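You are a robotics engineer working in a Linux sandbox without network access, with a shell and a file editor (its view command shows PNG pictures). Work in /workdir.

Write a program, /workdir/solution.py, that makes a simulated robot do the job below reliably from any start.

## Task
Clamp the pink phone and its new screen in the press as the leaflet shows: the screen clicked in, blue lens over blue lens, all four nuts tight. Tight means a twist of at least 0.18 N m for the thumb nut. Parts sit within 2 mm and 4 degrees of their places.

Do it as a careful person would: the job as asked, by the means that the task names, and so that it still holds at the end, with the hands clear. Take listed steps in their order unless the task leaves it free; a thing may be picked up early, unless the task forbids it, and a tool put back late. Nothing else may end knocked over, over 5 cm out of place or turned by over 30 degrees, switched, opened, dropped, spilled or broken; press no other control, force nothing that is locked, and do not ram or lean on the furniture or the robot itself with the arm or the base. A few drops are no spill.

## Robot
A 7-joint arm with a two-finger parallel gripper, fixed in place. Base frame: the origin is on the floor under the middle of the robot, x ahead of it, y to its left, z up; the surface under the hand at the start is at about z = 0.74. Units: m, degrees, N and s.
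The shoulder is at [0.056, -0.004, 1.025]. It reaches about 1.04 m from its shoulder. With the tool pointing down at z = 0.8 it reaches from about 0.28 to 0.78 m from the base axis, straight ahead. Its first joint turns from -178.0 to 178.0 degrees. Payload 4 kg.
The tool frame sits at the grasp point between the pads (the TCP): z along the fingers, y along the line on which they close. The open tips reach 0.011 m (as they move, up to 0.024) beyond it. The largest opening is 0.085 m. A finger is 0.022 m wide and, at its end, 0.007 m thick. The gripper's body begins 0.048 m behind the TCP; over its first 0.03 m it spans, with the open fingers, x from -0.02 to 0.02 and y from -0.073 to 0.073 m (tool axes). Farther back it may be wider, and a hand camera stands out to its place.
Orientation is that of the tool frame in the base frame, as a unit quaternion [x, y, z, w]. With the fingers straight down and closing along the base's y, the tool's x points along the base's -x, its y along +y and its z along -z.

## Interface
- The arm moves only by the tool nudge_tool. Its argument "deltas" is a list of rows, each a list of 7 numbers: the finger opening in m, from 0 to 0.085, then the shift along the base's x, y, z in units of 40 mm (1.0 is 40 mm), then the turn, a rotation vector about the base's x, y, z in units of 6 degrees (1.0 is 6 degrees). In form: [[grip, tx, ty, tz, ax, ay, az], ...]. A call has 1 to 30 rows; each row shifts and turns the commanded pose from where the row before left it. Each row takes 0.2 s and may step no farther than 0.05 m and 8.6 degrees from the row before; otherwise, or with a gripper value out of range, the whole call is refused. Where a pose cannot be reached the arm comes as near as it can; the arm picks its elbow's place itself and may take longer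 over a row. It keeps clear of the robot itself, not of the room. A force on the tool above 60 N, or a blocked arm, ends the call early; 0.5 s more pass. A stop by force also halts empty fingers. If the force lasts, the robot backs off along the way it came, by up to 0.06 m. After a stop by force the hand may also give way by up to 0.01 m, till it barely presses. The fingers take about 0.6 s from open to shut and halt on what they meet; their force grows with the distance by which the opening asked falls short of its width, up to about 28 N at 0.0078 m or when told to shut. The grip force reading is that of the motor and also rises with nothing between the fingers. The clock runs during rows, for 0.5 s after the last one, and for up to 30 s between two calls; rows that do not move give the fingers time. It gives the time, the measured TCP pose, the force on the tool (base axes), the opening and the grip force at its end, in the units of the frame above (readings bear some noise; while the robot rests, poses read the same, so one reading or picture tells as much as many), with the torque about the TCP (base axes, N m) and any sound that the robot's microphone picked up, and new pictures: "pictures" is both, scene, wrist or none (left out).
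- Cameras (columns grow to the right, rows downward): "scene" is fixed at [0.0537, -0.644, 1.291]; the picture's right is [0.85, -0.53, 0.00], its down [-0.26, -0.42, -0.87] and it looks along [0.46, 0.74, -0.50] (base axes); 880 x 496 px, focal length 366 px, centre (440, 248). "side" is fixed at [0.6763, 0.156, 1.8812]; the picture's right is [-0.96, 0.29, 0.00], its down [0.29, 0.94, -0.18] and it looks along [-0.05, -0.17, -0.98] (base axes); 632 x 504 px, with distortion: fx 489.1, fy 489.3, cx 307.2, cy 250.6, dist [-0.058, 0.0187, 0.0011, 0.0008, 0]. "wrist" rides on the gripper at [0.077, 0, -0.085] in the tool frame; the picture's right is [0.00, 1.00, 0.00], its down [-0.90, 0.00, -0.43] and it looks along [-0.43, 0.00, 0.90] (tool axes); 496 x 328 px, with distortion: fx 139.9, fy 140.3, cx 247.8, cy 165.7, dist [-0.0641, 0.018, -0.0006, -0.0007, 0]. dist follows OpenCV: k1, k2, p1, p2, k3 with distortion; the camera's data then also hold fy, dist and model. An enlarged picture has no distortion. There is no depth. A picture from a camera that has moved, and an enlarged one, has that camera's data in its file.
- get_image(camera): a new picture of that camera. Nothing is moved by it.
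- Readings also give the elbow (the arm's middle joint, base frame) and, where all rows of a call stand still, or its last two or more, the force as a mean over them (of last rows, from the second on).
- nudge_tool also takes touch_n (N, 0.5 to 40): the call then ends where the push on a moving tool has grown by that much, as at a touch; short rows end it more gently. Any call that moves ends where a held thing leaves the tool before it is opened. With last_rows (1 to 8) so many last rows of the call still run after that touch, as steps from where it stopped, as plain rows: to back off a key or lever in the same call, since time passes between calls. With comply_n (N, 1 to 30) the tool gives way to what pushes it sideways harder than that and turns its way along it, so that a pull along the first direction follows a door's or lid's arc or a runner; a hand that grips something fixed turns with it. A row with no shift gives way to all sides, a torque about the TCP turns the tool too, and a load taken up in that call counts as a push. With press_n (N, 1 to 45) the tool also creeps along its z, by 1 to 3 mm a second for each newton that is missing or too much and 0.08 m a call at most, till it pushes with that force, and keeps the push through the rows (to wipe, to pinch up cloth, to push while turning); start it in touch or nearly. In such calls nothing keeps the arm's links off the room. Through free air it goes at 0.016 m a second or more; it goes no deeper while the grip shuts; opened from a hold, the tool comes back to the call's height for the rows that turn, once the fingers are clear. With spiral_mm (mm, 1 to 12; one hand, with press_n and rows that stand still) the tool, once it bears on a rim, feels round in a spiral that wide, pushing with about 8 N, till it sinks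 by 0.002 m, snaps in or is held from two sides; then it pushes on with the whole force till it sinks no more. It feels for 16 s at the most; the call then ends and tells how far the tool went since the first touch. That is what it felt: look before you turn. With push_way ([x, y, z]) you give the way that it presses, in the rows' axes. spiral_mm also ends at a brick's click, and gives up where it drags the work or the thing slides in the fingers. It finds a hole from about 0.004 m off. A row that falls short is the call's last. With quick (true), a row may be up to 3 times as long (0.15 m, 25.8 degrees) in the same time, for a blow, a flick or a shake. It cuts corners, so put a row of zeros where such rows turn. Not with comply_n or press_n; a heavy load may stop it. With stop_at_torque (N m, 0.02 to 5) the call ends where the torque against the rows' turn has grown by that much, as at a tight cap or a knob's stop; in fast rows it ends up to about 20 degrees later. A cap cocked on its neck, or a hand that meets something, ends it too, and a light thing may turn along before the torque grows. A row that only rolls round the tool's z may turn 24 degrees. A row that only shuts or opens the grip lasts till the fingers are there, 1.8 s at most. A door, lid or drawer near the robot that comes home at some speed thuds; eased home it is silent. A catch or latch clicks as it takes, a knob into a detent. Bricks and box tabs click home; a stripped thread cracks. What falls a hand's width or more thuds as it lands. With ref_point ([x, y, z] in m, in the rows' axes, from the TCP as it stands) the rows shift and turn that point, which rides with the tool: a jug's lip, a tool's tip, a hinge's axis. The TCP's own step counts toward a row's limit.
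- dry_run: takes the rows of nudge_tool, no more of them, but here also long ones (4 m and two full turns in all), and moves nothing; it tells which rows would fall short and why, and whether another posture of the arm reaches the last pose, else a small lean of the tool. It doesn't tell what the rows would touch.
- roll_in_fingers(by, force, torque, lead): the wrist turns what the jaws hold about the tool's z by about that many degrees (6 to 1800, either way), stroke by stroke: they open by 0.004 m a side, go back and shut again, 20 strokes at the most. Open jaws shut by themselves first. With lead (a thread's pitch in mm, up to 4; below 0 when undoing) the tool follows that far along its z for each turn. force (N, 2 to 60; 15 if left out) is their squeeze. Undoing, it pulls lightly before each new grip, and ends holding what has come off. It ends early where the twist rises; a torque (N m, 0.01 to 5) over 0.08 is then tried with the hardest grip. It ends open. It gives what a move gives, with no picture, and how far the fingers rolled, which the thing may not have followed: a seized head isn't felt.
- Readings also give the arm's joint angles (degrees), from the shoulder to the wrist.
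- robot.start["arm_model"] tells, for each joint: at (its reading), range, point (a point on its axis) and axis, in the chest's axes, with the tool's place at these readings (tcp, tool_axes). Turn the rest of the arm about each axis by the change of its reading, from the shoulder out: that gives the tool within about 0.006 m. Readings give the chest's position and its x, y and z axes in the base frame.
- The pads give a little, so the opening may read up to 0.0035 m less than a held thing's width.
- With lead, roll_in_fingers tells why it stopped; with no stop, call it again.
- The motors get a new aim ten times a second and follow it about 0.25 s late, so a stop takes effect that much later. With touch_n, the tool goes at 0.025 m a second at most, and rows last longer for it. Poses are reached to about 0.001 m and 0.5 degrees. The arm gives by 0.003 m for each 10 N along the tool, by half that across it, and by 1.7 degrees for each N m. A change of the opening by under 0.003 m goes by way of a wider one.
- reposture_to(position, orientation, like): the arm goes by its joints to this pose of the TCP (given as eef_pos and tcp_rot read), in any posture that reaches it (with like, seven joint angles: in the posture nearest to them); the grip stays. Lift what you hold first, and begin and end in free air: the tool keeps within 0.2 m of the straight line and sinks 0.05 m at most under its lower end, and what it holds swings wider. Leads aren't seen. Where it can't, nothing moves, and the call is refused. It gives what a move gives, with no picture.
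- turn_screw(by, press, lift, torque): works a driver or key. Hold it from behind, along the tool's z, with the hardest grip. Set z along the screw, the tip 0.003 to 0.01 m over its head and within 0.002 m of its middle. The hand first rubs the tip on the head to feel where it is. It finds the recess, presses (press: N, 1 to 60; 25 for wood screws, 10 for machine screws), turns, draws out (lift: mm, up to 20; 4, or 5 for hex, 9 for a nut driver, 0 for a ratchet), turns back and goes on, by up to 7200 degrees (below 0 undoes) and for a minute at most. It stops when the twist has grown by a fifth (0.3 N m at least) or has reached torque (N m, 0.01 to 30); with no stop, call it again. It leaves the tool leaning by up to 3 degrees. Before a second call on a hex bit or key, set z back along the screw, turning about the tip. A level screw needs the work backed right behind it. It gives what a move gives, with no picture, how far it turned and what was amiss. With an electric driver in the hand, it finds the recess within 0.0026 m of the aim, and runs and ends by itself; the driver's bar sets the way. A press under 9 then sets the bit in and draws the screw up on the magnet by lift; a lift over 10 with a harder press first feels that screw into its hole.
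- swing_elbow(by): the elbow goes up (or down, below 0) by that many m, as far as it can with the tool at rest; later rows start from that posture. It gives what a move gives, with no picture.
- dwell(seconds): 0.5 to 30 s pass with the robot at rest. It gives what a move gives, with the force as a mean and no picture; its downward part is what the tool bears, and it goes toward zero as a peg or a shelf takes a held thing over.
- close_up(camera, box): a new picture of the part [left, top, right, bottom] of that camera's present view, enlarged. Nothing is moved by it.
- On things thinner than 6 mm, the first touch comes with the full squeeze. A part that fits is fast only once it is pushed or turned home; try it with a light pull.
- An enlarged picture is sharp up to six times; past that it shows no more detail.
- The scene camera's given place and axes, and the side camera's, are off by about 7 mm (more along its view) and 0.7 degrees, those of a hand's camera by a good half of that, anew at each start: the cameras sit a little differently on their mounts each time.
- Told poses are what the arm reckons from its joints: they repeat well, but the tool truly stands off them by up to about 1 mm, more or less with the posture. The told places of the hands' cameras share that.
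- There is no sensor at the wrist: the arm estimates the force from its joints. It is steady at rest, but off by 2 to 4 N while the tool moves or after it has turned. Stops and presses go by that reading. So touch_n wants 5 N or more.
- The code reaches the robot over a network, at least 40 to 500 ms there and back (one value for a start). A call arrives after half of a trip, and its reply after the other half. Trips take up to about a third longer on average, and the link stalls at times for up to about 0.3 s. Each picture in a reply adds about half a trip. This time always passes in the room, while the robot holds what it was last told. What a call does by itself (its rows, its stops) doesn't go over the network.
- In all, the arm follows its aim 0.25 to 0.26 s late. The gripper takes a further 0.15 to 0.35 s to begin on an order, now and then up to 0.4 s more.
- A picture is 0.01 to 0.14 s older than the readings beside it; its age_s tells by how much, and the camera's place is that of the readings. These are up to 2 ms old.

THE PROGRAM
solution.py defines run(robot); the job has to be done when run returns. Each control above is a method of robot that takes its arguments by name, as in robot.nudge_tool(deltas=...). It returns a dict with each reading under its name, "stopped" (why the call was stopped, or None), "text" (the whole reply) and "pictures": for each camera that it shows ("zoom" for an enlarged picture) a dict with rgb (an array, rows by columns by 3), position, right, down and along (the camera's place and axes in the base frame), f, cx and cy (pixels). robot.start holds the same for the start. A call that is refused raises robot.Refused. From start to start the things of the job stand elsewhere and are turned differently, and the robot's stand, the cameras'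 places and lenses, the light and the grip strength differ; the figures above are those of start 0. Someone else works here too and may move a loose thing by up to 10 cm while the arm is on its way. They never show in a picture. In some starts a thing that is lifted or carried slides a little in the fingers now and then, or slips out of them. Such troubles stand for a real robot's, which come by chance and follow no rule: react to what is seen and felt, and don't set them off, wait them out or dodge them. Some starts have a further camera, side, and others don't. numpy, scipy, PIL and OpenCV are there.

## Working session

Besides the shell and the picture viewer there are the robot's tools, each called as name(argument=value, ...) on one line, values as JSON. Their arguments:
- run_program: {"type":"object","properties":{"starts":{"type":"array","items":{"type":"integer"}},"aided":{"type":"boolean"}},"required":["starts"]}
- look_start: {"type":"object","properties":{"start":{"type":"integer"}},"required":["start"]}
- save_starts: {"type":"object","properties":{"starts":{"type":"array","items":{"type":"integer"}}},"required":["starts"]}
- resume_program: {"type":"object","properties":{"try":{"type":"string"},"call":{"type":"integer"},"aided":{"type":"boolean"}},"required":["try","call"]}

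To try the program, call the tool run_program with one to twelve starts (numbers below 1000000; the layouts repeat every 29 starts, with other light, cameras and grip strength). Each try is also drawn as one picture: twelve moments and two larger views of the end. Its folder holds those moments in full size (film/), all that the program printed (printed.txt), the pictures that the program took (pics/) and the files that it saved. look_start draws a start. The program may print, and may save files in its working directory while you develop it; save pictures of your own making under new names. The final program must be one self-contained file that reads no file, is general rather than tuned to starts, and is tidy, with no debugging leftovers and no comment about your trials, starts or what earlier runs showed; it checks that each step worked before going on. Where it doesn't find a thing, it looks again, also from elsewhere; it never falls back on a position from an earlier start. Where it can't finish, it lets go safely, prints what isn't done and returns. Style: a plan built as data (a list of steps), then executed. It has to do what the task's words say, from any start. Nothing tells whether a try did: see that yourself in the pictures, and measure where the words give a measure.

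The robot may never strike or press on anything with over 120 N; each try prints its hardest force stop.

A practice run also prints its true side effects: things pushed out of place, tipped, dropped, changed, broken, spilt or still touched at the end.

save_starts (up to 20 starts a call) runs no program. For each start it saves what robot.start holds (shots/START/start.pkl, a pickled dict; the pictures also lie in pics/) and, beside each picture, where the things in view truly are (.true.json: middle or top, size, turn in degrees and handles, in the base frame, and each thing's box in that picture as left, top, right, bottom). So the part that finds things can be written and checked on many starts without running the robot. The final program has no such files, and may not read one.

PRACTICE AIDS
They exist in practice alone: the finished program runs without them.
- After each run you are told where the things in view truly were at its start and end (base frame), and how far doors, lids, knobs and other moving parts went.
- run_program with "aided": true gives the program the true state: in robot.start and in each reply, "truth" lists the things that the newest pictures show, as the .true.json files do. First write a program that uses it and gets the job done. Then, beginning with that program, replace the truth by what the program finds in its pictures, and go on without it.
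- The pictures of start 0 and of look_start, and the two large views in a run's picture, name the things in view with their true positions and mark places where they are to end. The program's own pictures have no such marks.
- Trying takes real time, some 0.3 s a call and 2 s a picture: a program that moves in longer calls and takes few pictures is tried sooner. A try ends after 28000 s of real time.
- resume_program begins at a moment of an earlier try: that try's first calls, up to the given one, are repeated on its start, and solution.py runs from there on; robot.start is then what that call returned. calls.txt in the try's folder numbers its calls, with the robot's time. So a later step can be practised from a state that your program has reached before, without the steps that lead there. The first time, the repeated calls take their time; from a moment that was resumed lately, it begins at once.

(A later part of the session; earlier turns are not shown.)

```bash
cd /workdir/dev; cat src/60_bench.py src/65_grip.py
```

```text
# ---------------------------------------------------------------- what is known of the table

TABLE_HEIGHT = 0.74
CORNERS = np.array([(1, 1), (-1, -1), (1, -1), (-1, 1)])
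POSTS = np.array([((x - 0.003, y - 0.003, 0.0), (x + 0.003, y + 0.003, height))
                  for place, height in (((STUD_X, STUD_Y), STUD_HEIGHT), ((PIN_X, PIN_Y), PIN_HEIGHT))
                  for x, y in CORNERS * place])
POST_POINTS = np.vstack([np.mgrid[low[0]:high[0]:2j, low[1]:high[1]:2j, 0:high[2]:7j].reshape(3, -1).T
                         for low, high in POSTS])
KIT = {STOP: 2, BED: 1, PHONE: 1, SCREEN: 1, PAD: 1, PLATE: 1, BAR: 2, NUT: 4}
SUPPORTS = (0.005, 0.015, 0.025), (0.035, 0.045, 0.055)     # how high above the table a fallen part may lie
TILTS = (0, 0, 0), (-18, 0, 0), (18, 0, 0), (0, -18, 0), (0, 18, 0), (-36, 0, 0), (36, 0, 0), (0, -36, 0), (0, 36, 0)


def distance_to(boxes, points):
    """The least distance between any of the points and any of the boxes."""
    outside = np.maximum(np.maximum(boxes[:, :1] - points, points - boxes[:, 1:]), 0.0)
    return np.sqrt((outside ** 2).sum(2).min(initial=1.0))


def grown(boxes, margin):
    return boxes + np.array([[-margin], [margin]])


class Bench:
    """The press, the leaflet and the parts, as last seen."""

    def __init__(self):
        self.press = self.leaflet = self.bare = self.cells = self.border = None
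        self.loose, self.seated = [], []
        self.known = []         # the loose parts as they were before the present stock-taking
        self.last = None        # the part being dealt with, where it was last held or expected
        self.blanks = []        # where a part was looked for or gripped in vain

    @property
    def table(self):
        return self.press[2, 3] - PRESS.thickness

    def cover(self, but=None, kind=None):
        """A function that tells which points are hidden by the things other than one, or are seen
        against a known part of the given kind."""
        parts = [part for part in self.loose + self.seated if part is not but]
        things = [(self.press, POSTS)] + [(part.pose, part.kind.boxes - ((0, 0, 0), (0, 0, 0.0005))) for part in parts]
        if self.leaflet is not None:
            things.append((self.leaflet @ pose(rotation=turn((LEAFLET.slope, 0, 0))), grown(LEAFLET.boxes, 0.004)))
        alike = [(part.pose, grown(part.kind.boxes, 0.002)) for part in parts if kind and part.kind in attitudes(kind)]

        def hidden(view, points):
            return np.any([view.hidden_by(*thing, points) for thing in things]
                          + [view.hidden_by(*thing, 2 * points - view.eye) for thing in alike], 0)
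        return hidden

    def clearance(self, tools, boxes, but=None):
        """The least distance of boxes that ride with the tool from the things, and from the table."""
        things = [Sighting(PRESS, self.press), Sighting(LEAFLET, self.leaflet), *self.loose, *self.seated]
        points = np.vstack([carry(self.press, POST_POINTS)]
                           + [carry(thing.pose, thing.kind.solid) for thing in things if thing is not but])
        least = 1.0
        for tool in tools:
            local = carry(inverse(tool), points)
            least = min(least, distance_to(boxes, local[(np.abs(local[:, :2]) < 0.16).all(1)]))
            lowest = np.minimum(boxes[:, 0] * tool[2, :3], boxes[:, 1] * tool[2, :3]).sum(1) + tool[2, 3]
            least = min(least, lowest[4:].min(initial=9.0) - self.table - SPACER)
        return least

    def map_table(self, views):
        """Note where the table is bare, going by its colour around the press."""
        around = carry(self.press, edge_points(rectangle(0.26, 0.16), 0.005)[0] - UP * PRESS.thickness)
        own = np.nanmedian(np.array(hues(colours_at(views, around, None))[:2]).reshape(2, -1), 1)
        maps = [top_view(view, self.table, AREA, 0.005) for view in views]
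        red, blue, _ = hues(np.array([colours for colours, _ in maps]))
        bare = (np.hypot(red - own[0], blue - own[1]) < 0.17).any(0).astype(np.uint8)
        _, labels, stats, _ = cv2.connectedComponentsWithStats(cv2.morphologyEx(bare, cv2.MORPH_OPEN, np.ones((3, 3))))
        self.bare, self.cells = labels == 1 + stats[1:, cv2.CC_STAT_AREA].argmax(), maps[0][1]
        self.border = cv2.convexHull(self.cells[self.bare][:, :2].astype(np.float32))

    def on_table(self, frame):
        return cv2.pointPolygonTest(self.border, (frame[0, 3], frame[1, 3]), True) > 0.02

    def on_press(self, part):
        return distance_to(PRESS.boxes, carry(inverse(self.press), carry(part.pose, part.kind.solid)) * (1, 1, 0)) == 0

    def as_laid_out(self, part):
        return abs(part.pose[2, 3] - part.kind.thickness - part.kind.rests - self.table) < 0.003

    def overlap(self, known, seen):
        """Whether a sighting takes up the room of a known thing, or lies under one that has never been moved."""
        points = carry(inverse(known.pose) @ seen.pose, seen.kind.face)
        under, over = 0.03 if self.as_laid_out(known) else 0.008, min(0.003, seen.kind.thickness - 0.004)
        boxes = known.kind.boxes[:, :, None] + np.array([[(0.002, 0.002, -under)], [(-0.002, -0.002, over)]])
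        return ((points > boxes[:, 0]) & (points < boxes[:, 1])).all(2).any(0).mean() > 0.12

    def remeasure(self, views, part, shift, lift, lean, guess=None):
        """Measure a part that lies within these bounds of where it is thought, or guessed, to be."""
        kind, frame = (guess or part).kind, (guess or part).pose
        spin = min(15.0, np.degrees(min(shift, 0.008) / kind.radius))
        return measure(views, kind, frame, (shift, shift, lift, lean, lean, spin),
                       (0.02, 0.02, lift / 2, lean, lean, 20.0), self.cover(part, kind))

    def study(self, views, part):
        """Measure a part that may lie anyhow near where it is thought to be."""
        feet = {max(self.table, part.pose[2, 3] - part.kind.thickness + rise) for rise in (0.0, -SPACER, SPACER)}
        flats = [Sighting(kind, level(*part.pose[:2, 3], foot + kind.thickness, yaw_of(part.pose) + yaw))
                 for kind in attitudes(part.kind) for foot in feet
                 for yaw in np.arange(0, kind.period, 30 if kind is NUT_ON_RIM else 180)]
        best = self.remeasure(views, part, 0.015, 0.008, 8.0)
        for tilt, lift, lean in [((0, 0, 0), 0.003, 0.3)] + [(tilt, 0.008, 12.0) for tilt in TILTS]:
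            guesses = [Sighting(flat.kind, nudged(flat.pose, (0, 0, 0, *tilt))) for flat in flats
                       if flat.kind in KIT or not any(tilt)]
            best = max([self.remeasure(views, part, 0.015, lift, lean, guess) for guess in guesses] + [best],
                       key=lambda seen: seen.quality)
            best = max(best, self.remeasure(views, part, 0.003, 0.003, 4.0, best), key=lambda seen: seen.quality)
            if best.fit * best.looks > 0.88:
                break
        return best

    def free_spots(self, part, shoulder):
        """Poses for a part on the bare table in easy reach, the nearest first. One that has fallen over
        is rolled so far that it will settle on its next face, or else only turned to lie another way."""
        kind = part.kind
        room = cv2.distanceTransform(self.bare.astype(np.uint8), cv2.DIST_L2, 5) * 0.005
        spots = self.cells[::3, ::3][room[::3, ::3] > kind.radius + 0.015]
        spots = spots[np.abs(np.linalg.norm(spots[:, :2] - shoulder[:2], axis=1) - 0.52) < 0.13]
        for other in self.loose:
            if other is not part:
                away = np.linalg.norm(spots[:, :2] - other.pose[:2, 3], axis=1)
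                spots = spots[away > kind.radius + other.kind.radius + 0.015]
        spots = spots[np.argsort(np.linalg.norm(spots - part.pose[:3, 3], axis=1))]
        for rolls, swings in ((kind.rolls, (0, -30, 30, -60, 60, 90, -90)), ((0.0,), (90, -90, 45, -45, 0))):
            for spot, swing, roll in product(spots, swings, rolls):
                frame = nudged(level(*spot, yaw_of(part.pose) + swing), (0, 0, 0, roll, 0, 0))
                yield shifted(frame, UP * (self.table + (0.02 if roll else 0.0) - Sighting(kind, frame).lowest))

    def find_leaflet(self, views):
        face = np.mgrid[-0.2:0.2:9j, 0.01:0.31:7j, 0:1].reshape(3, -1).T
        ring = edge_points(rectangle(0.45, 0.352, at=(0.0, 0.161)), 0.04)[0]
        weights = np.r_[np.full(len(face), 1 / len(face)), np.full(len(ring), -1 / len(ring))]
        places = np.mgrid[0.4:0.95:0.015, -0.4:0.6:0.02, self.table:1:1].reshape(3, -1).T
        best = []
        for yaw in range(-120, -59, 6):
            shape = carry(level(yaw=yaw), np.vstack([face, ring]) @ turn((LEAFLET.slope, 0, 0)).T)
            tints = np.array([white(*hues(view.sample(view.project(places[:, None] + shape)))) for view in views])
            scores = np.nansum(tints, 0) / np.maximum(np.isfinite(tints).sum(0), 1) @ weights
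            best.append((scores.max(), *places[scores.argmax()], yaw))
        seen = measure(views, LEAFLET, level(*max(best)[1:]), (0.025, 0.02, 0.002, 2.0, 0.0, 6.0),
                       (0.05, 0.05, 0.002, 2.0, 0.2, 10.0))
        if seen.fit < 0.3:
            raise Trouble("the leaflet is not clearly seen")
        self.leaflet = seen.pose

    def missing(self):
        """The kinds of which a part is neither in the press nor known to lie on the table."""
        known = [part.kind.upright for part in self.seated + self.loose]
        return [kind for kind, count in KIT.items() if known.count(kind) < count]

    def note_seated(self, part):
        self.loose.remove(part)
        self.seated.append(part)
        self.last = None

    def doubt(self, part):
        """Note that a part was not to be had where it was thought to be."""
        self.blanks.append(Sighting(part.kind, part.pose))
        self.last, part.fit = self.last or part, 0.0

    def trust(self, seen):
        """A sighting's quality, marked down if it has misled before or lies far from where the part was last."""
        blanks = sum(blank.kind is seen.kind and seen.stray(blank.pose) < 0.012 for blank in self.blanks)
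        away = min((apart(part.pose, seen.pose) for part in [*self.known, self.last]
                    if part and part.kind in attitudes(seen.kind)), default=0.0)
        usual = seen.kind in KIT and self.as_laid_out(seen)
        return (seen.quality + 0.1 * usual) * 0.7 ** blanks * (1 - 0.5 * ramp(away, 0.11, 0.2))

    def has_room(self, seen):
        others = [Sighting(PRESS, self.press)] + self.seated + self.loose
        return self.on_table(seen.pose) and seen.lowest > self.table - 0.006 and not any(
            self.overlap(other, seen) or (other.kind in attitudes(seen.kind) and apart(other.pose, seen.pose) < 0.02)
            for other in others)

    def admit(self, sightings, least):
        """Add to the loose parts the best sightings that are of a missing kind and have room where they are."""
        for seen in sorted(sightings, key=self.trust, reverse=True):
            if seen.kind.upright in self.missing() and self.trust(seen) > least and self.has_room(seen):
                self.loose.append(seen)

    def search(self, views, kind, supports, doubt, lean, area=AREA):
        """Sightings of a kind that rests that high above the table."""
        heights, screen = np.add(supports, self.table + kind.thickness), self.cover(kind=kind)
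        sightings = find(views, kind, heights, KIT[kind.upright], doubt, lean, screen, area)
        for seen in sightings if kind is PLATE else ():     # it is as grey as the boards and their spacers
            seen.looks *= plainness(views, kind, seen.pose, screen)
        return sightings

    def search_near(self, views, kind, frame):
        """Sightings of a kind that lies anyhow near this pose, the two likeliest measured with care."""
        area = np.repeat(frame[:2, 3], 2) + np.array([-1, 1, -1, 1]) * (0.13 + kind.radius)
        leads = [seen for supports in SUPPORTS for seen in self.search(views, kind, supports, 0.006, 10.0, area)]
        leads = sorted(filter(self.has_room, leads), key=self.trust, reverse=True)
        found = [self.study(views, lead) for lead in leads[:1]]
        if found and found[0].quality < 0.75:
            found += [self.study(views, lead) for lead in [lead for lead in leads
                                                           if apart(lead.pose, leads[0].pose) > 0.015][:1]]
        return found

    def take_stock(self, views):
        """Find the parts that are not yet in the press: as last seen, lying flat, or wherever one may have fallen."""
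        self.known, self.loose = [part for part in self.loose if part.quality], []
        self.admit([self.remeasure(views, part, 0.006, 0.002, 0.3) for part in self.known], 0.55)
        found = [seen for kind in self.missing() for seen in self.search(views, kind, (0.0, SPACER), 0.002, 0.0)]
        for kind in attitudes(self.last.kind) if self.last else ():
            self.admit(found, 0.86)
            if kind.upright in self.missing():
                found += self.search_near(views, kind, self.last.pose)
        self.admit(found, 0.55)
        self.admit([Sighting(part.kind, part.pose, 0.5, 0.5) for part in self.known], 0.0)
        self.admit(found, 0.25)


# ---------------------------------------------------------------- ways to hold a part

@dataclass
class Grip:
    """A pinch across a part. The hand may lean about the line on which the fingers close, come in
    twisted, so that the part turns as they close, and take the part off its middle."""
    kind: Kind
    heading: float
    width: float
    lean: float = 0.0
    twist: float = 0.0
    along: float = 0.0

    @property
    def opening(self):
        return min(WIDEST, self.width + 0.014 + 0.05 * np.tan(np.radians(abs(self.twist))))

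    @property
    def hold(self):
        """The tool in the part's frame once the fingers are shut."""
        rotation = turn(UP * self.heading) @ FINGERS_DOWN[:3, :3] @ turn((0, self.lean, 0))
        corner = 0.014 * np.sin(np.radians(self.lean)) * (self.kind is NUT_ON_HEAD)     # keeps the low corner on it
        tip = turn(UP * self.heading) @ (self.along + corner, 0.0, self.kind.hang - self.kind.thickness)
        return pose(tip - rotation[:, 2] * tip_reach(self.width), rotation)

    def tool(self, frame, table):
        """Where the tool takes a part that lies at this pose, its finger tips clear of the table if they can be."""
        tool = frame @ level(yaw=self.twist) @ self.hold
        lowest = carry(tool, [(side * 0.011, 0, tip_reach(self.width)) for side in (-1, 1)])[:, 2].min()
        return shifted(tool, UP * max(0.0, table + min(0.004, frame[2, 3] - table - 0.0045) - lowest))


def upright_grips(kind):
    return [Grip(kind, heading, width) for heading, width in kind.grips]


def all_grips(kind):
    """The plainest first."""
    grips = [Grip(kind, heading, width, lean, twist, along) for heading, width in kind.grips
             for lean in range(-54, 55, 3)
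             for along in ((0.0, -0.012, 0.012, -0.024, 0.024) if kind.period == 180 and width < 0.07 else (0.0,))
             for twist in ((0, -10, 10, -20, 20) if width < 0.025 else (0,))]
    return sorted(grips, key=lambda grip: abs(grip.lean - kind.lean) + 0.8 * abs(grip.twist) + 1500 * abs(grip.along))
```

```bash
cd /workdir/dev; cat src/70_work.py
```

```text
# ---------------------------------------------------------------- looking, moving and handling

def expect(stopped):
    if stopped:
        raise Trouble(f"the arm stopped short ({stopped})")


class Handler:
    """Finds parts, picks them up and sets them down."""

    def __init__(self, robot):
        self.arm = Arm(robot)
        self.camera = Camera(robot, self.arm)
        self.bench = Bench()
        self.held = self.in_hand = self.width = None
        self.blocked = []       # poses of the tool that did not work out
        self.viewpoints = cycle(((0, 0.40, 0.55), (10, 0.35, 0.47), (-4, 0.38, 0.53), (5, 0.43, 0.46)))

    def travel(self, target):
        """Up, over the things and down to the target."""
        arm, bench = self.arm, self.bench
        boxes = hand_boxes(max(arm.grip, arm.opening))
        if self.held:
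            points = carry(self.in_hand, self.held.kind.points)
            boxes = np.vstack([[(points.min(0), points.max(0))], boxes])
        for rise, pull in sorted(product((0.08, 0.115, 0.16, 0.22, 0.3), (0.0, 0.05, 0.1, 0.16)), key=sum):
            ups = [shifted(end, UP * max(0.0, bench.table + rise - end[2, 3])) for end in (arm.aim, target)]
            pulled = [shifted(up, -pull * turn(UP * arm.bearing(up[:3, 3]))[:, 0]) for up in ups]
            path = arm.sweep_path([ups[0], *pulled, ups[1]] if pull else ups, 0.03 if self.held else 0.04)
            if bench.clearance(path, boxes, self.held) > 0.012:
                break
        else:
            raise Trouble("there is no free way for the hand")
        expect(arm.line(ups[0]) or arm.follow(path) or arm.line(target) or arm.rest(1))
        arm.trim()

    def room(self, tool, opening, but=None):
        """The hand's clearance as it comes down to this pose; negative if it cannot get there."""
        if not self.arm.can_reach(tool) or any(np.abs(tool - other).max() < 0.006 for other in self.blocked):
            return -1.0
        return self.bench.clearance([shifted(tool, UP * rise) for rise in (0.0, 0.02, 0.04, 0.07)],
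                                    hand_boxes(opening), but)

    def feel_top(self, frame, within=0.005):
        """How far above this pose the shut finger tips, which hover over it, meet a surface."""
        arm = self.arm
        tool = level(*frame[:2, 3], frame[2, 3] + tip_reach(0.0), yaw_of(arm.aim)) @ FINGERS_DOWN
        arm.set_grip(0.0)
        expect(arm.line(shifted(tool, UP * (within + 0.004)), 0.005, touch_n=10))
        touched = arm.lower(tool[2, 3] - within - 0.004)
        height = arm.pose[2, 3] - tool[2, 3]
        arm.lift(0.03)
        if not touched:
            raise Trouble("there is nothing to be felt where it should be")
        return height

    # -- looking

    def lookout(self, bearing, distance, height):
        """The pose of the tool from which the camera looks down on the table from there."""
        facing = turn(UP * bearing)
        position = np.r_[self.arm.shoulder[:2], TABLE_HEIGHT + height] + distance * facing[:, 0]
        return self.camera.tool_for(position, facing @ turn((0, -10, 0)) @ turn(UP * 90) @ FINGERS_DOWN[:3, :3])

    def lookouts(self):
        """Poses that overlook the whole table, other ones at each call."""
        swing, height, distance = next(self.viewpoints)
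        return [self.lookout(bearing, distance, height) for bearing in range(swing - 42, swing + 60, 20)]

    def survey(self, tools):
        views = []
        for tool in tools:
            self.arm.sweep(tool)
            self.arm.rest(1)
            views.append(self.camera.look_wide())
        return views

    def look_near(self, frame):
        """Pictures of the table about a place, from three sides."""
        spot = np.r_[frame[:2, 3], self.bench.table]
        distance = np.clip(np.linalg.norm((spot - self.arm.shoulder)[:2]), 0.42, 0.68)
        for aside, nearer in ((-0.01, 0.0), (0.05, 0.1), (0.11, 0.0)):
            tool = self.lookout(self.arm.bearing(spot) + np.degrees(aside / distance), distance - nearer, 0.3)
            if self.room(tool, WIDEST) > 0.015:
                self.travel(tool)
                yield self.camera.look_at(spot[None], 0.15)

    def look_round(self):
        """Look closely where a part was lost and over the whole table; again from elsewhere if one is missing."""
        bench, self.arm.grip = self.bench, WIDEST
        for _ in range(2):
            close = list(self.look_near(bench.last.pose)) if bench.last else []
            tools = self.lookouts()
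            self.travel(tools[0])
            wide = self.survey(tools)
            bench.map_table(wide)
            bench.take_stock(wide + close)
            if not bench.missing():
                break

    def inspect(self, part, shift, lift, lean):
        """Measure a part that lies within these bounds of where it is thought to be."""
        view = self.camera.look_at(carry(part.pose, part.kind.points), 0.006 + shift)
        return self.bench.remeasure([view], part, shift, lift, lean)

    def locate(self, part):
        """Measure the loose part under the hand; if it lies higher, lower or askew, from several sides."""
        arm, bench = self.arm, self.bench
        around, above = carry(part.pose, part.kind.points), shifted(arm.aim, UP * 0.04)
        views = [self.camera.look_at(around, 0.02)]
        seen = bench.remeasure(views, part, 0.015, 0.002, 0.3)
        if seen.quality < (0.95 if part.kind is NUT else 0.75) or not bench.as_laid_out(seen):
            expect(arm.line(above))
            for aside in ((-0.02, 0.06, 0), (-0.07, 0, 0), (-0.02, -0.06, 0)):
                tool = shifted(above, turn(UP * arm.bearing(above[:3, 3])) @ aside)
                if self.room(tool, arm.grip) > 0.006:
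                    expect(arm.line(tool) or arm.rest(1))
                    views.append(self.camera.look_at(around, 0.025))
            expect(arm.line(above))
            seen = bench.study(views, part)
        if seen.quality < 0.45:
            bench.doubt(part)
            raise Trouble(f"the {part.kind.name} is not where it was seen")
        part.kind, part.pose = seen.kind, seen.pose

    def look_in_hand(self):
        """Measure the held part, which may have slid, and the press in one picture; returns the press."""
        arm, bench, part = self.arm, self.bench, self.held
        part.pose = arm.pose @ self.in_hand
        view = self.camera.look_at(np.vstack([carry(part.pose, part.kind.points),
                                              carry(bench.press, PRESS.points)]), 0.005)
        across = np.abs(self.in_hand[1, :2]) if part.kind is not NUT else np.zeros(2)
        slight = np.r_[0.004 - 0.003 * across, 0.002, 0.5 + 2 * across, 1.0]
        large = np.r_[0.012 - 0.011 * across, 0.007, 0.5 + 12 * across, 1.0]
        firm, slid = (measure([view], part.kind, part.pose, spans, leeway, bench.cover(part)) for spans, leeway in
                      ((slight, np.r_[0.002 - 0.001 * across, 0.0007, 0.25 + 0.5 * across, 0.5]), (large, large / 2)))
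        seen = slid if slid.outline > firm.outline + 0.1 else firm
        if seen.outline * seen.looks < 0.35 or seen.pose[:3, 0] @ part.pose[:3, 0] < 0:
            raise Trouble(f"the {part.kind.name} does not lie in the fingers as expected")
        part.pose, self.in_hand = seen.pose, inverse(view.tool) @ seen.pose
        tips = carry(inverse(self.in_hand), UP * tip_reach(self.width))
        if tilt_of(self.in_hand) > 6 or np.linalg.norm(tips[:2]) > 0.014 or tips[2] < -part.kind.thickness - 0.004:
            raise Trouble(f"the {part.kind.name} has slid too far in the fingers")
        press = measure([view], PRESS, bench.press, (0.002, 0.002, 0.001, 0, 0, 0.5),
                        (0.001, 0.001, 0.0003, 0.05, 0.05, 0.3), bench.cover())
        return press.pose if press.fit > 0.4 else bench.press

    # -- picking up

    def pick(self, part, grip):
        """Take the part up; False if a close look shows that the grip has to be chosen anew."""
        arm, bench, kind = self.arm, self.bench, part.kind
        arm.grip = grip.opening
        planned = grip.tool(part.pose, bench.table)
        self.travel(shifted(planned, UP * (kind.thickness + 0.025)))
        self.locate(part)
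        tool = grip.tool(part.pose, bench.table)
        shift, rotation = gap(planned, tool)
        if part.kind is not kind or np.linalg.norm(shift) > 0.008 or (np.abs(rotation) > (4, 4, 25)).any():
            return False
        self.blocked.append(planned)
        expect(arm.line(shifted(tool, UP * (kind.thickness + 0.02))))
        if arm.lower(tool[2, 3], 0.004, 10) or arm.settle(tool, 0.0, 0.0008):
            raise Trouble(f"the fingers met something on their way to the {kind.name}")
        tool = arm.pose
        arm.set_grip(grip.width - 0.009)
        tool[2, 3] = arm.pose[2, 3]     # the tips may bear on the table as they close
        self.held, self.width, self.in_hand = part, grip.width, inverse(tool) @ part.pose @ level(yaw=grip.twist)
        if not self.holds():
            bench.doubt(part)
        self.check_hold()
        bench.last, part.fit = part, 0.0        # from here on its place is unknown, should it fall
        self.blocked.pop()
        expect(arm.lift(0.03))
        self.check_hold()
        return True

    def holds(self):
        return self.held is not None and -0.005 < self.arm.opening - self.width < 0.002

    def check_hold(self):
        if not self.holds():
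            raise Trouble(f"the {self.held.kind.name} is not in the fingers")

    def upright_way(self, part, frame, goals):
        """The best upright grip on a part at this pose, with the goal that it can be brought to."""
        arm, ways = self.arm, []
        for grip in upright_grips(part.kind) if part.kind in KIT else ():
            tool = grip.tool(frame, self.bench.table)
            room = self.room(tool, grip.opening, part)
            for goal in goals:
                if room > 0.003 and arm.can_reach(goal @ grip.hold):
                    roll = abs(arm.split(tool)[1]) + abs(arm.split(goal @ grip.hold)[1])
                    ways.append((roll / 100 - min(room, 0.01) * 300 + grip.width * 20, len(ways), grip, goal))
        return min(ways)[2:] if ways else None

    def any_grip(self, part, least):
        """The plainest grip that leaves the hand so much clearance."""
        return next((grip for grip in all_grips(part.kind)
                     if self.room(grip.tool(part.pose, self.bench.table), grip.opening, part) > least), None)

    def way_out(self, part):
        """The shortest free slide that brings a part on the table to where the fingers fit round it."""
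        bench, boxes = self.bench, part.kind.boxes + ((0.0015, 0.0015, 0.0), (-0.0015, -0.0015, 0.01))
        least = min(0.003, bench.clearance([part.pose], boxes, part)) * 0.9
        if part.lowest > bench.table + SPACER or not least:
            return None
        for distance, way in product((0.012, 0.02, 0.035, 0.06, 0.1), range(0, 360, 15)):
            slide = distance * turn(UP * way)[:, 0]
            path = [shifted(part.pose, share * slide) for share in np.linspace(0.1, 1, 10)]
            if bench.on_table(path[-1]) and bench.clearance(path, boxes, part) > least and any(
                    self.room(grip.tool(path[-1], bench.table), grip.opening, part) > 0.006
                    for grip in upright_grips(part.kind)):
                return slide
        return None

    def drag_clear(self, part):
        """Slide a part that is hemmed in clear, under the shut finger tips; False if that cannot be done."""
        arm, slide = self.arm, self.way_out(part)
        tool = max((level(*part.pose[:2, 3], part.pose[2, 3] + tip_reach(0.0), yaw_of(part.pose) + yaw) @ FINGERS_DOWN
                    for yaw in (0, 180, 90, -90)), key=lambda tool: min(0.006, self.room(tool, 0.0, part)))
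        if slide is None or self.room(tool, 0.0, part) < 0.002:
            return False
        arm.grip = 0.04
        self.travel(shifted(tool, UP * 0.035))
        self.locate(part)
        tool[:3, 3] = part.pose[:3, 3] + UP * tip_reach(0.0)
        arm.set_grip(0.0)
        expect(arm.line(shifted(tool, UP * 0.008), 0.005, touch_n=10))
        if arm.lower(tool[2, 3] - 0.008):
            arm.lift(-0.001)
            arm.line(shifted(arm.aim, slide), 0.002)
            part.pose = shifted(part.pose, (arm.pose - tool)[:3, 3] * (1, 1, 0))
        arm.lift(0.03, 0.005)
        arm.aim = arm.pose
        return True

    def fetch(self, kind, goals):
        """Take a part of this kind with the hand upright, by way of a handier spot if need be."""
        bench = self.bench
        for _ in range(10):
            part = min((part for part in bench.loose if part.kind.upright is kind), default=None,
                       key=lambda part: (not bench.on_press(part), not self.upright_way(part, part.pose, goals),
                                         np.linalg.norm(part.pose[:3, 3] - self.arm.shoulder)))
            if not part:
                raise Trouble(f"no {kind.name} is to be seen")
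            grip, goal = self.upright_way(part, part.pose, goals) or (self.any_grip(part, 0.003), None)
            if not grip and self.drag_clear(part):
                continue
            grip = grip or self.any_grip(part, 0.0005)
            if not grip:
                self.blocked = []
                bench.doubt(part)
                raise Trouble(f"the {kind.name} cannot be reached")
            if not self.pick(part, grip):
                continue
            if goal is not None:
                return goal
            if part.kind is kind:
                self.put_aside(lambda spot: self.upright_way(part, spot, goals))
            else:
                self.put_aside()
                self.look_round()
        raise Trouble(f"the {kind.name} cannot be taken upright")

    # -- setting down

    def let_go(self):
        arm = self.arm
        if self.held:
            self.held.pose, self.held = arm.pose @ self.in_hand, None
        arm.set_grip(arm.opening + 0.011)
        arm.line(arm.aim @ level(z=-0.035), 0.01)
        arm.aim = arm.pose

    def put_aside(self, suits=lambda spot: True):
        arm, part = self.arm, self.held
        for spot in self.bench.free_spots(part, arm.shoulder):
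            tool = spot @ inverse(self.in_hand)
            if self.room(tool, self.width + 0.01, part) > 0.003 and suits(spot):
                break
        else:
            raise Trouble(f"there is no room to put the {part.kind.name} down")
        self.blocked.append(tool)
        self.travel(shifted(tool, UP * 0.025))
        self.check_hold()
        if not arm.lower(tool[2, 3] - 0.032, 0.002) or arm.pose[2, 3] - tool[2, 3] > 0.013:
            raise Trouble(f"the spot for the {part.kind.name} is not as it was seen")
        self.check_hold()
        self.blocked.pop()
        self.let_go()
        part.pose, part.fit = spot, float(part.kind in KIT)

    def free_hand(self):
        """Set down whatever is in the fingers, aside or else where it is, and rise."""
        arm = self.arm
        arm.rest(1)
        for _ in range(3):
            if self.holds():
                try:
                    self.put_aside()
                except Trouble:
                    arm.lift(0.02)
        if arm.opening > arm.grip + 0.003:
            arm.lower(self.bench.table, 0.003)
        self.let_go()
```

```bash
cd /workdir/dev; cat src/75_build.py src/80_plan.py
```

```text
# ---------------------------------------------------------------- the steps of the job

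NUT_SET = 0.0592        # the top of a nut above the press where its thread begins
NUT_FLATS = 0.0249      # the fingers shut to less than this on a nut's flats


def screwed(frame, by):
    """The frame after it has been turned that far down an upright thread."""
    return pose(frame[:3, 3] - UP * THREAD_PITCH * by / 360, turn(-UP * by) @ frame[:3, :3])


class Worker(Handler):
    """Each step raises Trouble unless it is seen or felt to have worked, and may then be begun again."""

    def get_ready(self):
        """Find the press, calibrate the camera on it, feel its height, and find the leaflet and the parts."""
        arm, bench, camera = self.arm, self.bench, self.camera
        tools = self.lookouts()
        arm.grip = WIDEST
        arm.reposture(tools[0])
        views = self.survey(tools)
        top = TABLE_HEIGHT + PRESS.thickness
        seen = max((sighting for view in views for sighting in find([view], PRESS, [top], 1, 0.01, 0.5)),
                   key=lambda sighting: sighting.quality, default=None)
        if not seen or seen.quality < 0.4:
            raise Trouble("the press is not seen")
        press = level(*seen.pose[:2, 3], top, wrap(yaw_of(seen.pose) + 90, 180) - 90)
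        close = []
        for x, y, height, heading in ((0.05, -0.06, 0.16, 180), (0.03, 0.02, 0.11, 180), (0.06, -0.06, 0.11, 90),
                                      (-0.06, -0.06, 0.13, 90), (-0.05, -0.06, 0.16, 0), (-0.03, 0.02, 0.11, 0)):
            arm.sweep(press @ level(x, y, height, heading) @ FINGERS_DOWN)
            arm.rest(1)
            close.append(camera.look_at(carry(press, PRESS.points), 0.025))
        press = calibrate(camera, close, press)
        arm.line(press @ level(z=0.1) @ FINGERS_DOWN)
        press = shifted(press, UP * self.feel_top(press, 0.01))
        arm.lift(0.05)
        bench.press = calibrate(camera, close, press)
        bench.map_table(views)
        bench.find_leaflet(views)
        bench.take_stock(views)
        if bench.missing():
            self.look_round()

    def recover(self):
        """After a mishap, empty the hand and see where everything is now."""
        arm = self.arm
        if self.bench.leaflet is not None:
            self.free_hand()
        if self.bench.leaflet is None or arm.reading["joint angles"][5] < 0:
            arm.lift(max(0.0, TABLE_HEIGHT + 0.25 - arm.aim[2, 3]), 0.02)
            arm.reposture(self.lookout(arm.bearing(arm.aim[:3, 3]), 0.45, 0.4))
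        if self.bench.leaflet is not None:
            self.look_round()

    # -- building up the stack

    def line_up(self, place, rise):
        """Hold the part that high above its place in the press; returns the tool's pose with the part home."""
        expect(self.arm.line(shifted(self.bench.press @ place @ inverse(self.in_hand), UP * rise), 0.01))
        self.check_hold()
        return self.look_in_hand() @ place @ inverse(self.in_hand)

    def insert(self, kind, place, rim, short=0.0):
        """Fetch a part, lower it past the rim to its place, or at most `short` of it, and let it go."""
        arm, press = self.arm, self.bench.press
        turns = [0.0] if kind.lens else np.arange(0.0, 360.0, kind.period)
        place = inverse(press) @ self.fetch(kind, [press @ place @ level(yaw=yaw) for yaw in turns])
        part, bottom = self.held, place[2, 3] - kind.thickness
        over, enough = rim - bottom + 0.02, short + min(0.003, (rim - bottom) / 2)
        self.travel(shifted(press @ place @ inverse(self.in_hand), UP * over))
        self.line_up(place, over)
        for attempt in range(6):
            home = self.line_up(place, rim - bottom + 0.005)
            arm.settle(shifted(home, UP * (rim - bottom + 0.0018)), 0.0 if kind is NUT else kind.radius)
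            arm.lower(home[2, 3] - 0.004)
            self.check_hold()
            if attempt and arm.pose[2, 3] - home[2, 3] > enough:
                arm.rest(2, press_n=12, spiral_mm=3)
                self.check_hold()
            if arm.pose[2, 3] - home[2, 3] <= enough:
                self.let_go()
                return part
            arm.lift(home[2, 3] + rim - bottom + 0.01 - arm.pose[2, 3], 0.003)
            arm.aim = arm.pose
        raise Trouble(f"the {kind.name} does not go into its place")

    def hover(self, part, target):
        """Hold the open hand over a part's place in the press."""
        grip, _ = self.upright_way(part, shifted(target, UP * 0.05), [target]) or (None, None)
        if grip is None:
            raise Trouble("the hand cannot get over the press")
        self.arm.grip = grip.opening
        self.travel(shifted(target @ grip.hold, UP * 0.04))

    def seen_near(self, part, target, within):
        """Measure a part under the hand; True if it lies that near the target."""
        seen = self.inspect(part, 0.004, 0.002, 1.0)
        if seen.outline * seen.looks < 0.3:
            return False
        part.pose = seen.pose
        return seen.stray(target) < within

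    def lies_home(self, part, target, slack):
        """Whether a part is seen in its place and felt to stand no higher than by the slack.
        A slab that has only caught on an end stop is slid off it."""
        for beyond in (0.0, 0.001, -0.001, 0.002, -0.002):
            if not self.seen_near(part, target, 0.008):
                break
            if part.stray(target) < 0.004 and self.feel_top(target, 0.012) < slack:
                return True
            if part.kind not in (PAD, PLATE):
                break
            self.coax(part, target @ level(beyond))
        return False

    def seat(self, kind, place, rim):
        """Put a part in its place, unless it has fallen there."""
        bench = self.bench
        target, slack = bench.press @ place, min(0.002, (rim - place[2, 3] + kind.thickness) / 3)
        part = next((part for part in bench.loose if part.kind is kind and part.stray(target) < 0.008), None)
        if part:
            self.hover(part, target)
        if not (part and self.lies_home(part, target, slack)):
            part = self.insert(kind, place, rim)
            if not (self.lies_home(part, target, slack) if kind in (BED, PAD, PLATE)
                    else self.seen_near(part, target, 0.004)):
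                raise Trouble(f"the {kind.name} does not sit in its place")
        part.pose = target
        bench.note_seated(part)

    def coax(self, part, target):
        """Slide a part to its place under two finger tips and push it down; returns how high it then stands."""
        arm, spread = self.arm, 0.025
        top = level(*part.pose[:2, 3], part.pose[2, 3] + tip_reach(spread), yaw_of(arm.aim)) @ FINGERS_DOWN
        slide = level(*target[:2, 3], 0, wrap(yaw_of(target) - yaw_of(part.pose), 180)) @ level(*-part.pose[:2, 3])
        arm.set_grip(spread)
        expect(arm.line(shifted(top, UP * 0.006), 0.005, touch_n=10))
        arm.lower(target[2, 3] + tip_reach(spread) - 0.005)
        arm.lift(-0.002)
        goal = (slide @ arm.pose)[:3, 3]
        arm.line(slide @ arm.aim, 0.0005)
        for _ in range(4):
            behind = (goal - arm.pose[:3, 3]) * (1, 1, 0)
            if np.linalg.norm(behind) > 0.0003:
                arm.line(shifted(arm.aim, behind), 0.0005)
        arm.lift(-0.008, 0.001)
        height = arm.pose[2, 3] - tip_reach(spread) - target[2, 3]
        arm.lift(0.012, 0.002)
        arm.grip = 0.07
        arm.lift(0.033, 0.005)
        arm.aim = arm.pose
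        return height

    def clicked(self):
        return self.arm.heard.rfind("snap") > self.arm.heard.rfind("pop")

    def fit_screen(self, height):
        """Lay the screen on the phone, lens over lens, and press it till it clicks."""
        arm, bench = self.arm, self.bench
        phone = bench.seated[-1]
        screen = next((part for part in bench.loose if part.kind is SCREEN and part.stray(phone.pose) < 0.02), None)
        if screen:
            self.hover(screen, phone.pose)
        else:
            self.hover(phone, phone.pose)
            seen = self.inspect(phone, 0.002, 0.0003, 0.1)
            if seen.stray(phone.pose) > 0.004:
                raise Trouble("the phone does not lie as it should")
            phone.pose, arm.heard = seen.pose, ""
        target = level(*phone.pose[:2, 3], bench.press[2, 3] + height, yaw_of(phone.pose))
        screen = screen or self.insert(SCREEN, inverse(bench.press) @ target, 0.024, 0.004)
        for _ in range(8):
            seen = self.inspect(screen, 0.004, 0.002, 1.0)
            if seen.quality < 0.3 or seen.stray(target) > 0.02:
                raise Trouble("the screen does not lie on the phone, lens over lens")
            screen.pose = seen.pose
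            if self.coax(screen, target) < 0.001 and self.clicked():
                bench.note_seated(screen)
                return
        raise Trouble("the screen does not click in")

    # -- clamping

    def reach_nut(self, nut):
        """Bring the open fingers round a nut on its stud, square to its flats and with room to roll."""
        arm = self.arm
        grip = min(upright_grips(NUT)[::2], key=lambda grip: abs(arm.split(nut.pose @ grip.hold)[1] - 50))
        tool, arm.grip = nut.pose @ grip.hold, grip.opening
        self.travel(shifted(tool, UP * 0.018))
        if arm.lower(tool[2, 3], 0.003, 10) or arm.settle(tool, 0.0, 0.0008):
            raise Trouble("the fingers met something on their way to the nut")

    def screw_on(self, place, stud):
        """Set a nut on a stud and spin it down till it is felt to stand just clear of the bar."""
        arm, bench = self.arm, self.bench
        target = bench.press @ place
        if not any(part.kind is NUT and part.stray(target) < 0.008 for part in bench.seated):
            self.seat(NUT, level(*place[:2, 3], NUT_SET), stud)
        nut = bench.seated[-1]
        for _ in range(12):
            strokes = min(4, round((nut.pose[2, 3] - target[2, 3]) / THREAD_PITCH * 3))
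            if strokes > 0:
                self.reach_nut(nut)
                opening = arm.grip
                arm.command("roll_in_fingers", by=120 * strokes, lead=THREAD_PITCH * 1000, torque=0.08)
                nut.pose = screwed(nut.pose, arm.reading["fingers rolled"])
                arm.set_grip(opening)
                continue
            arm.lift(0.025)
            height = self.feel_top(target, 0.008)
            if height < -0.002:
                break
            if height < 0.0006:
                return
            nut.pose[2, 3] = target[2, 3] + height
        bench.doubt(bench.seated.pop())
        raise Trouble("the nut does not run down its thread")

    def twist(self, nut):
        """Turn a nut on a little with the hardest grip. True if it holds so fast that its corners
        force the fingers off its flats, which takes about 0.4 N m."""
        arm = self.arm
        self.reach_nut(nut)
        opening = arm.grip
        arm.set_grip(0.0)
        narrowest, forced = arm.opening, False
        for _ in range(7):
            expect(arm.line(screwed(arm.aim, 10)))
            nut.pose, narrowest = screwed(nut.pose, 10), min(narrowest, arm.opening)
            forced = narrowest < NUT_FLATS and arm.opening > narrowest + 0.0007
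            if forced:
                break
        arm.set_grip(opening)
        return forced

    def tighten(self):
        """Go round the nuts crosswise, to keep the load even, till all four hold fast in the same round."""
        nuts = [part for part in self.bench.seated if part.kind is NUT]
        for _ in range(20):
            if all([self.twist(nut) for nut in nuts]):
                return
        raise Trouble("a nut does not come tight")

    def check_click(self, height):
        """If the screen was last heard to pop out, press on the stack till it snaps in again."""
        arm = self.arm
        if not self.clicked():
            tool = self.bench.press @ level(z=height + tip_reach(0.0), yaw=90) @ FINGERS_DOWN
            arm.set_grip(0.0)
            self.travel(shifted(tool, UP * 0.01))
            arm.lower(tool[2, 3] - 0.012, touch_n=30)
            arm.lift(0.04)
        if not self.clicked():
            raise Trouble("the screen has popped out")

    def withdraw(self):
        self.arm.grip = WIDEST
        self.travel(self.lookouts()[2])


# ---------------------------------------------------------------- the plan

STUDS = CORNERS * (STUD_X, STUD_Y)      # in crosswise order

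# A place is the pose of a part's top face in the press; after it comes the height of the rim to be passed.
PLAN = [
    ("survey the table", Worker.get_ready),
    ("set the first end stop", Worker.seat, STOP, level(PIN_X, 0, 0.024, 90), PIN_HEIGHT),
    ("set the second end stop", Worker.seat, STOP, level(-PIN_X, 0, 0.024, -90), PIN_HEIGHT),
    ("lay in the bed", Worker.seat, BED, level(z=0.006), STOP.thickness),
    ("lay in the phone", Worker.seat, PHONE, level(z=0.014), STOP.thickness),
    ("click in the screen", Worker.fit_screen, 0.015),
    ("lay on the pad", Worker.seat, PAD, level(z=0.022), STOP.thickness),
    ("lay on the plate", Worker.seat, PLATE, level(z=0.030), STOP.thickness),
    ("set the first bar", Worker.seat, BAR, level(STUD_X, 0, 0.040, 90), STUD_HEIGHT),
    ("set the second bar", Worker.seat, BAR, level(-STUD_X, 0, 0.040, 90), STUD_HEIGHT),
    *((f"screw on nut {number}", Worker.screw_on, level(*stud, 0.0545), STUD_HEIGHT)
      for number, stud in enumerate(STUDS, 1)),
    ("tighten the nuts", Worker.tighten),
    ("check the screen's click", Worker.check_click, 0.030),
    ("take the hand away", Worker.withdraw),
]
ATTEMPTS = 8


def carry_out(robot, worker, title, action, *arguments):
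    """Do one step, looking round and beginning again after a mishap; True if it got done."""
    for attempt in range(ATTEMPTS):
        try:
            if attempt:
                worker.recover()
            action(worker, *arguments)
            return True
        except (Trouble, robot.Refused) as trouble:
            print(f"{title}: {trouble}")
    return False


def run(robot):
    worker = Worker(robot)
    for number, step in enumerate(PLAN):
        if not carry_out(robot, worker, *step):
            carry_out(robot, worker, "let go", Worker.recover)
            print("Not done:", "; ".join(title for title, *_ in PLAN[number:]))
            return
    print("The phone and its screen are clamped in the press.")
```

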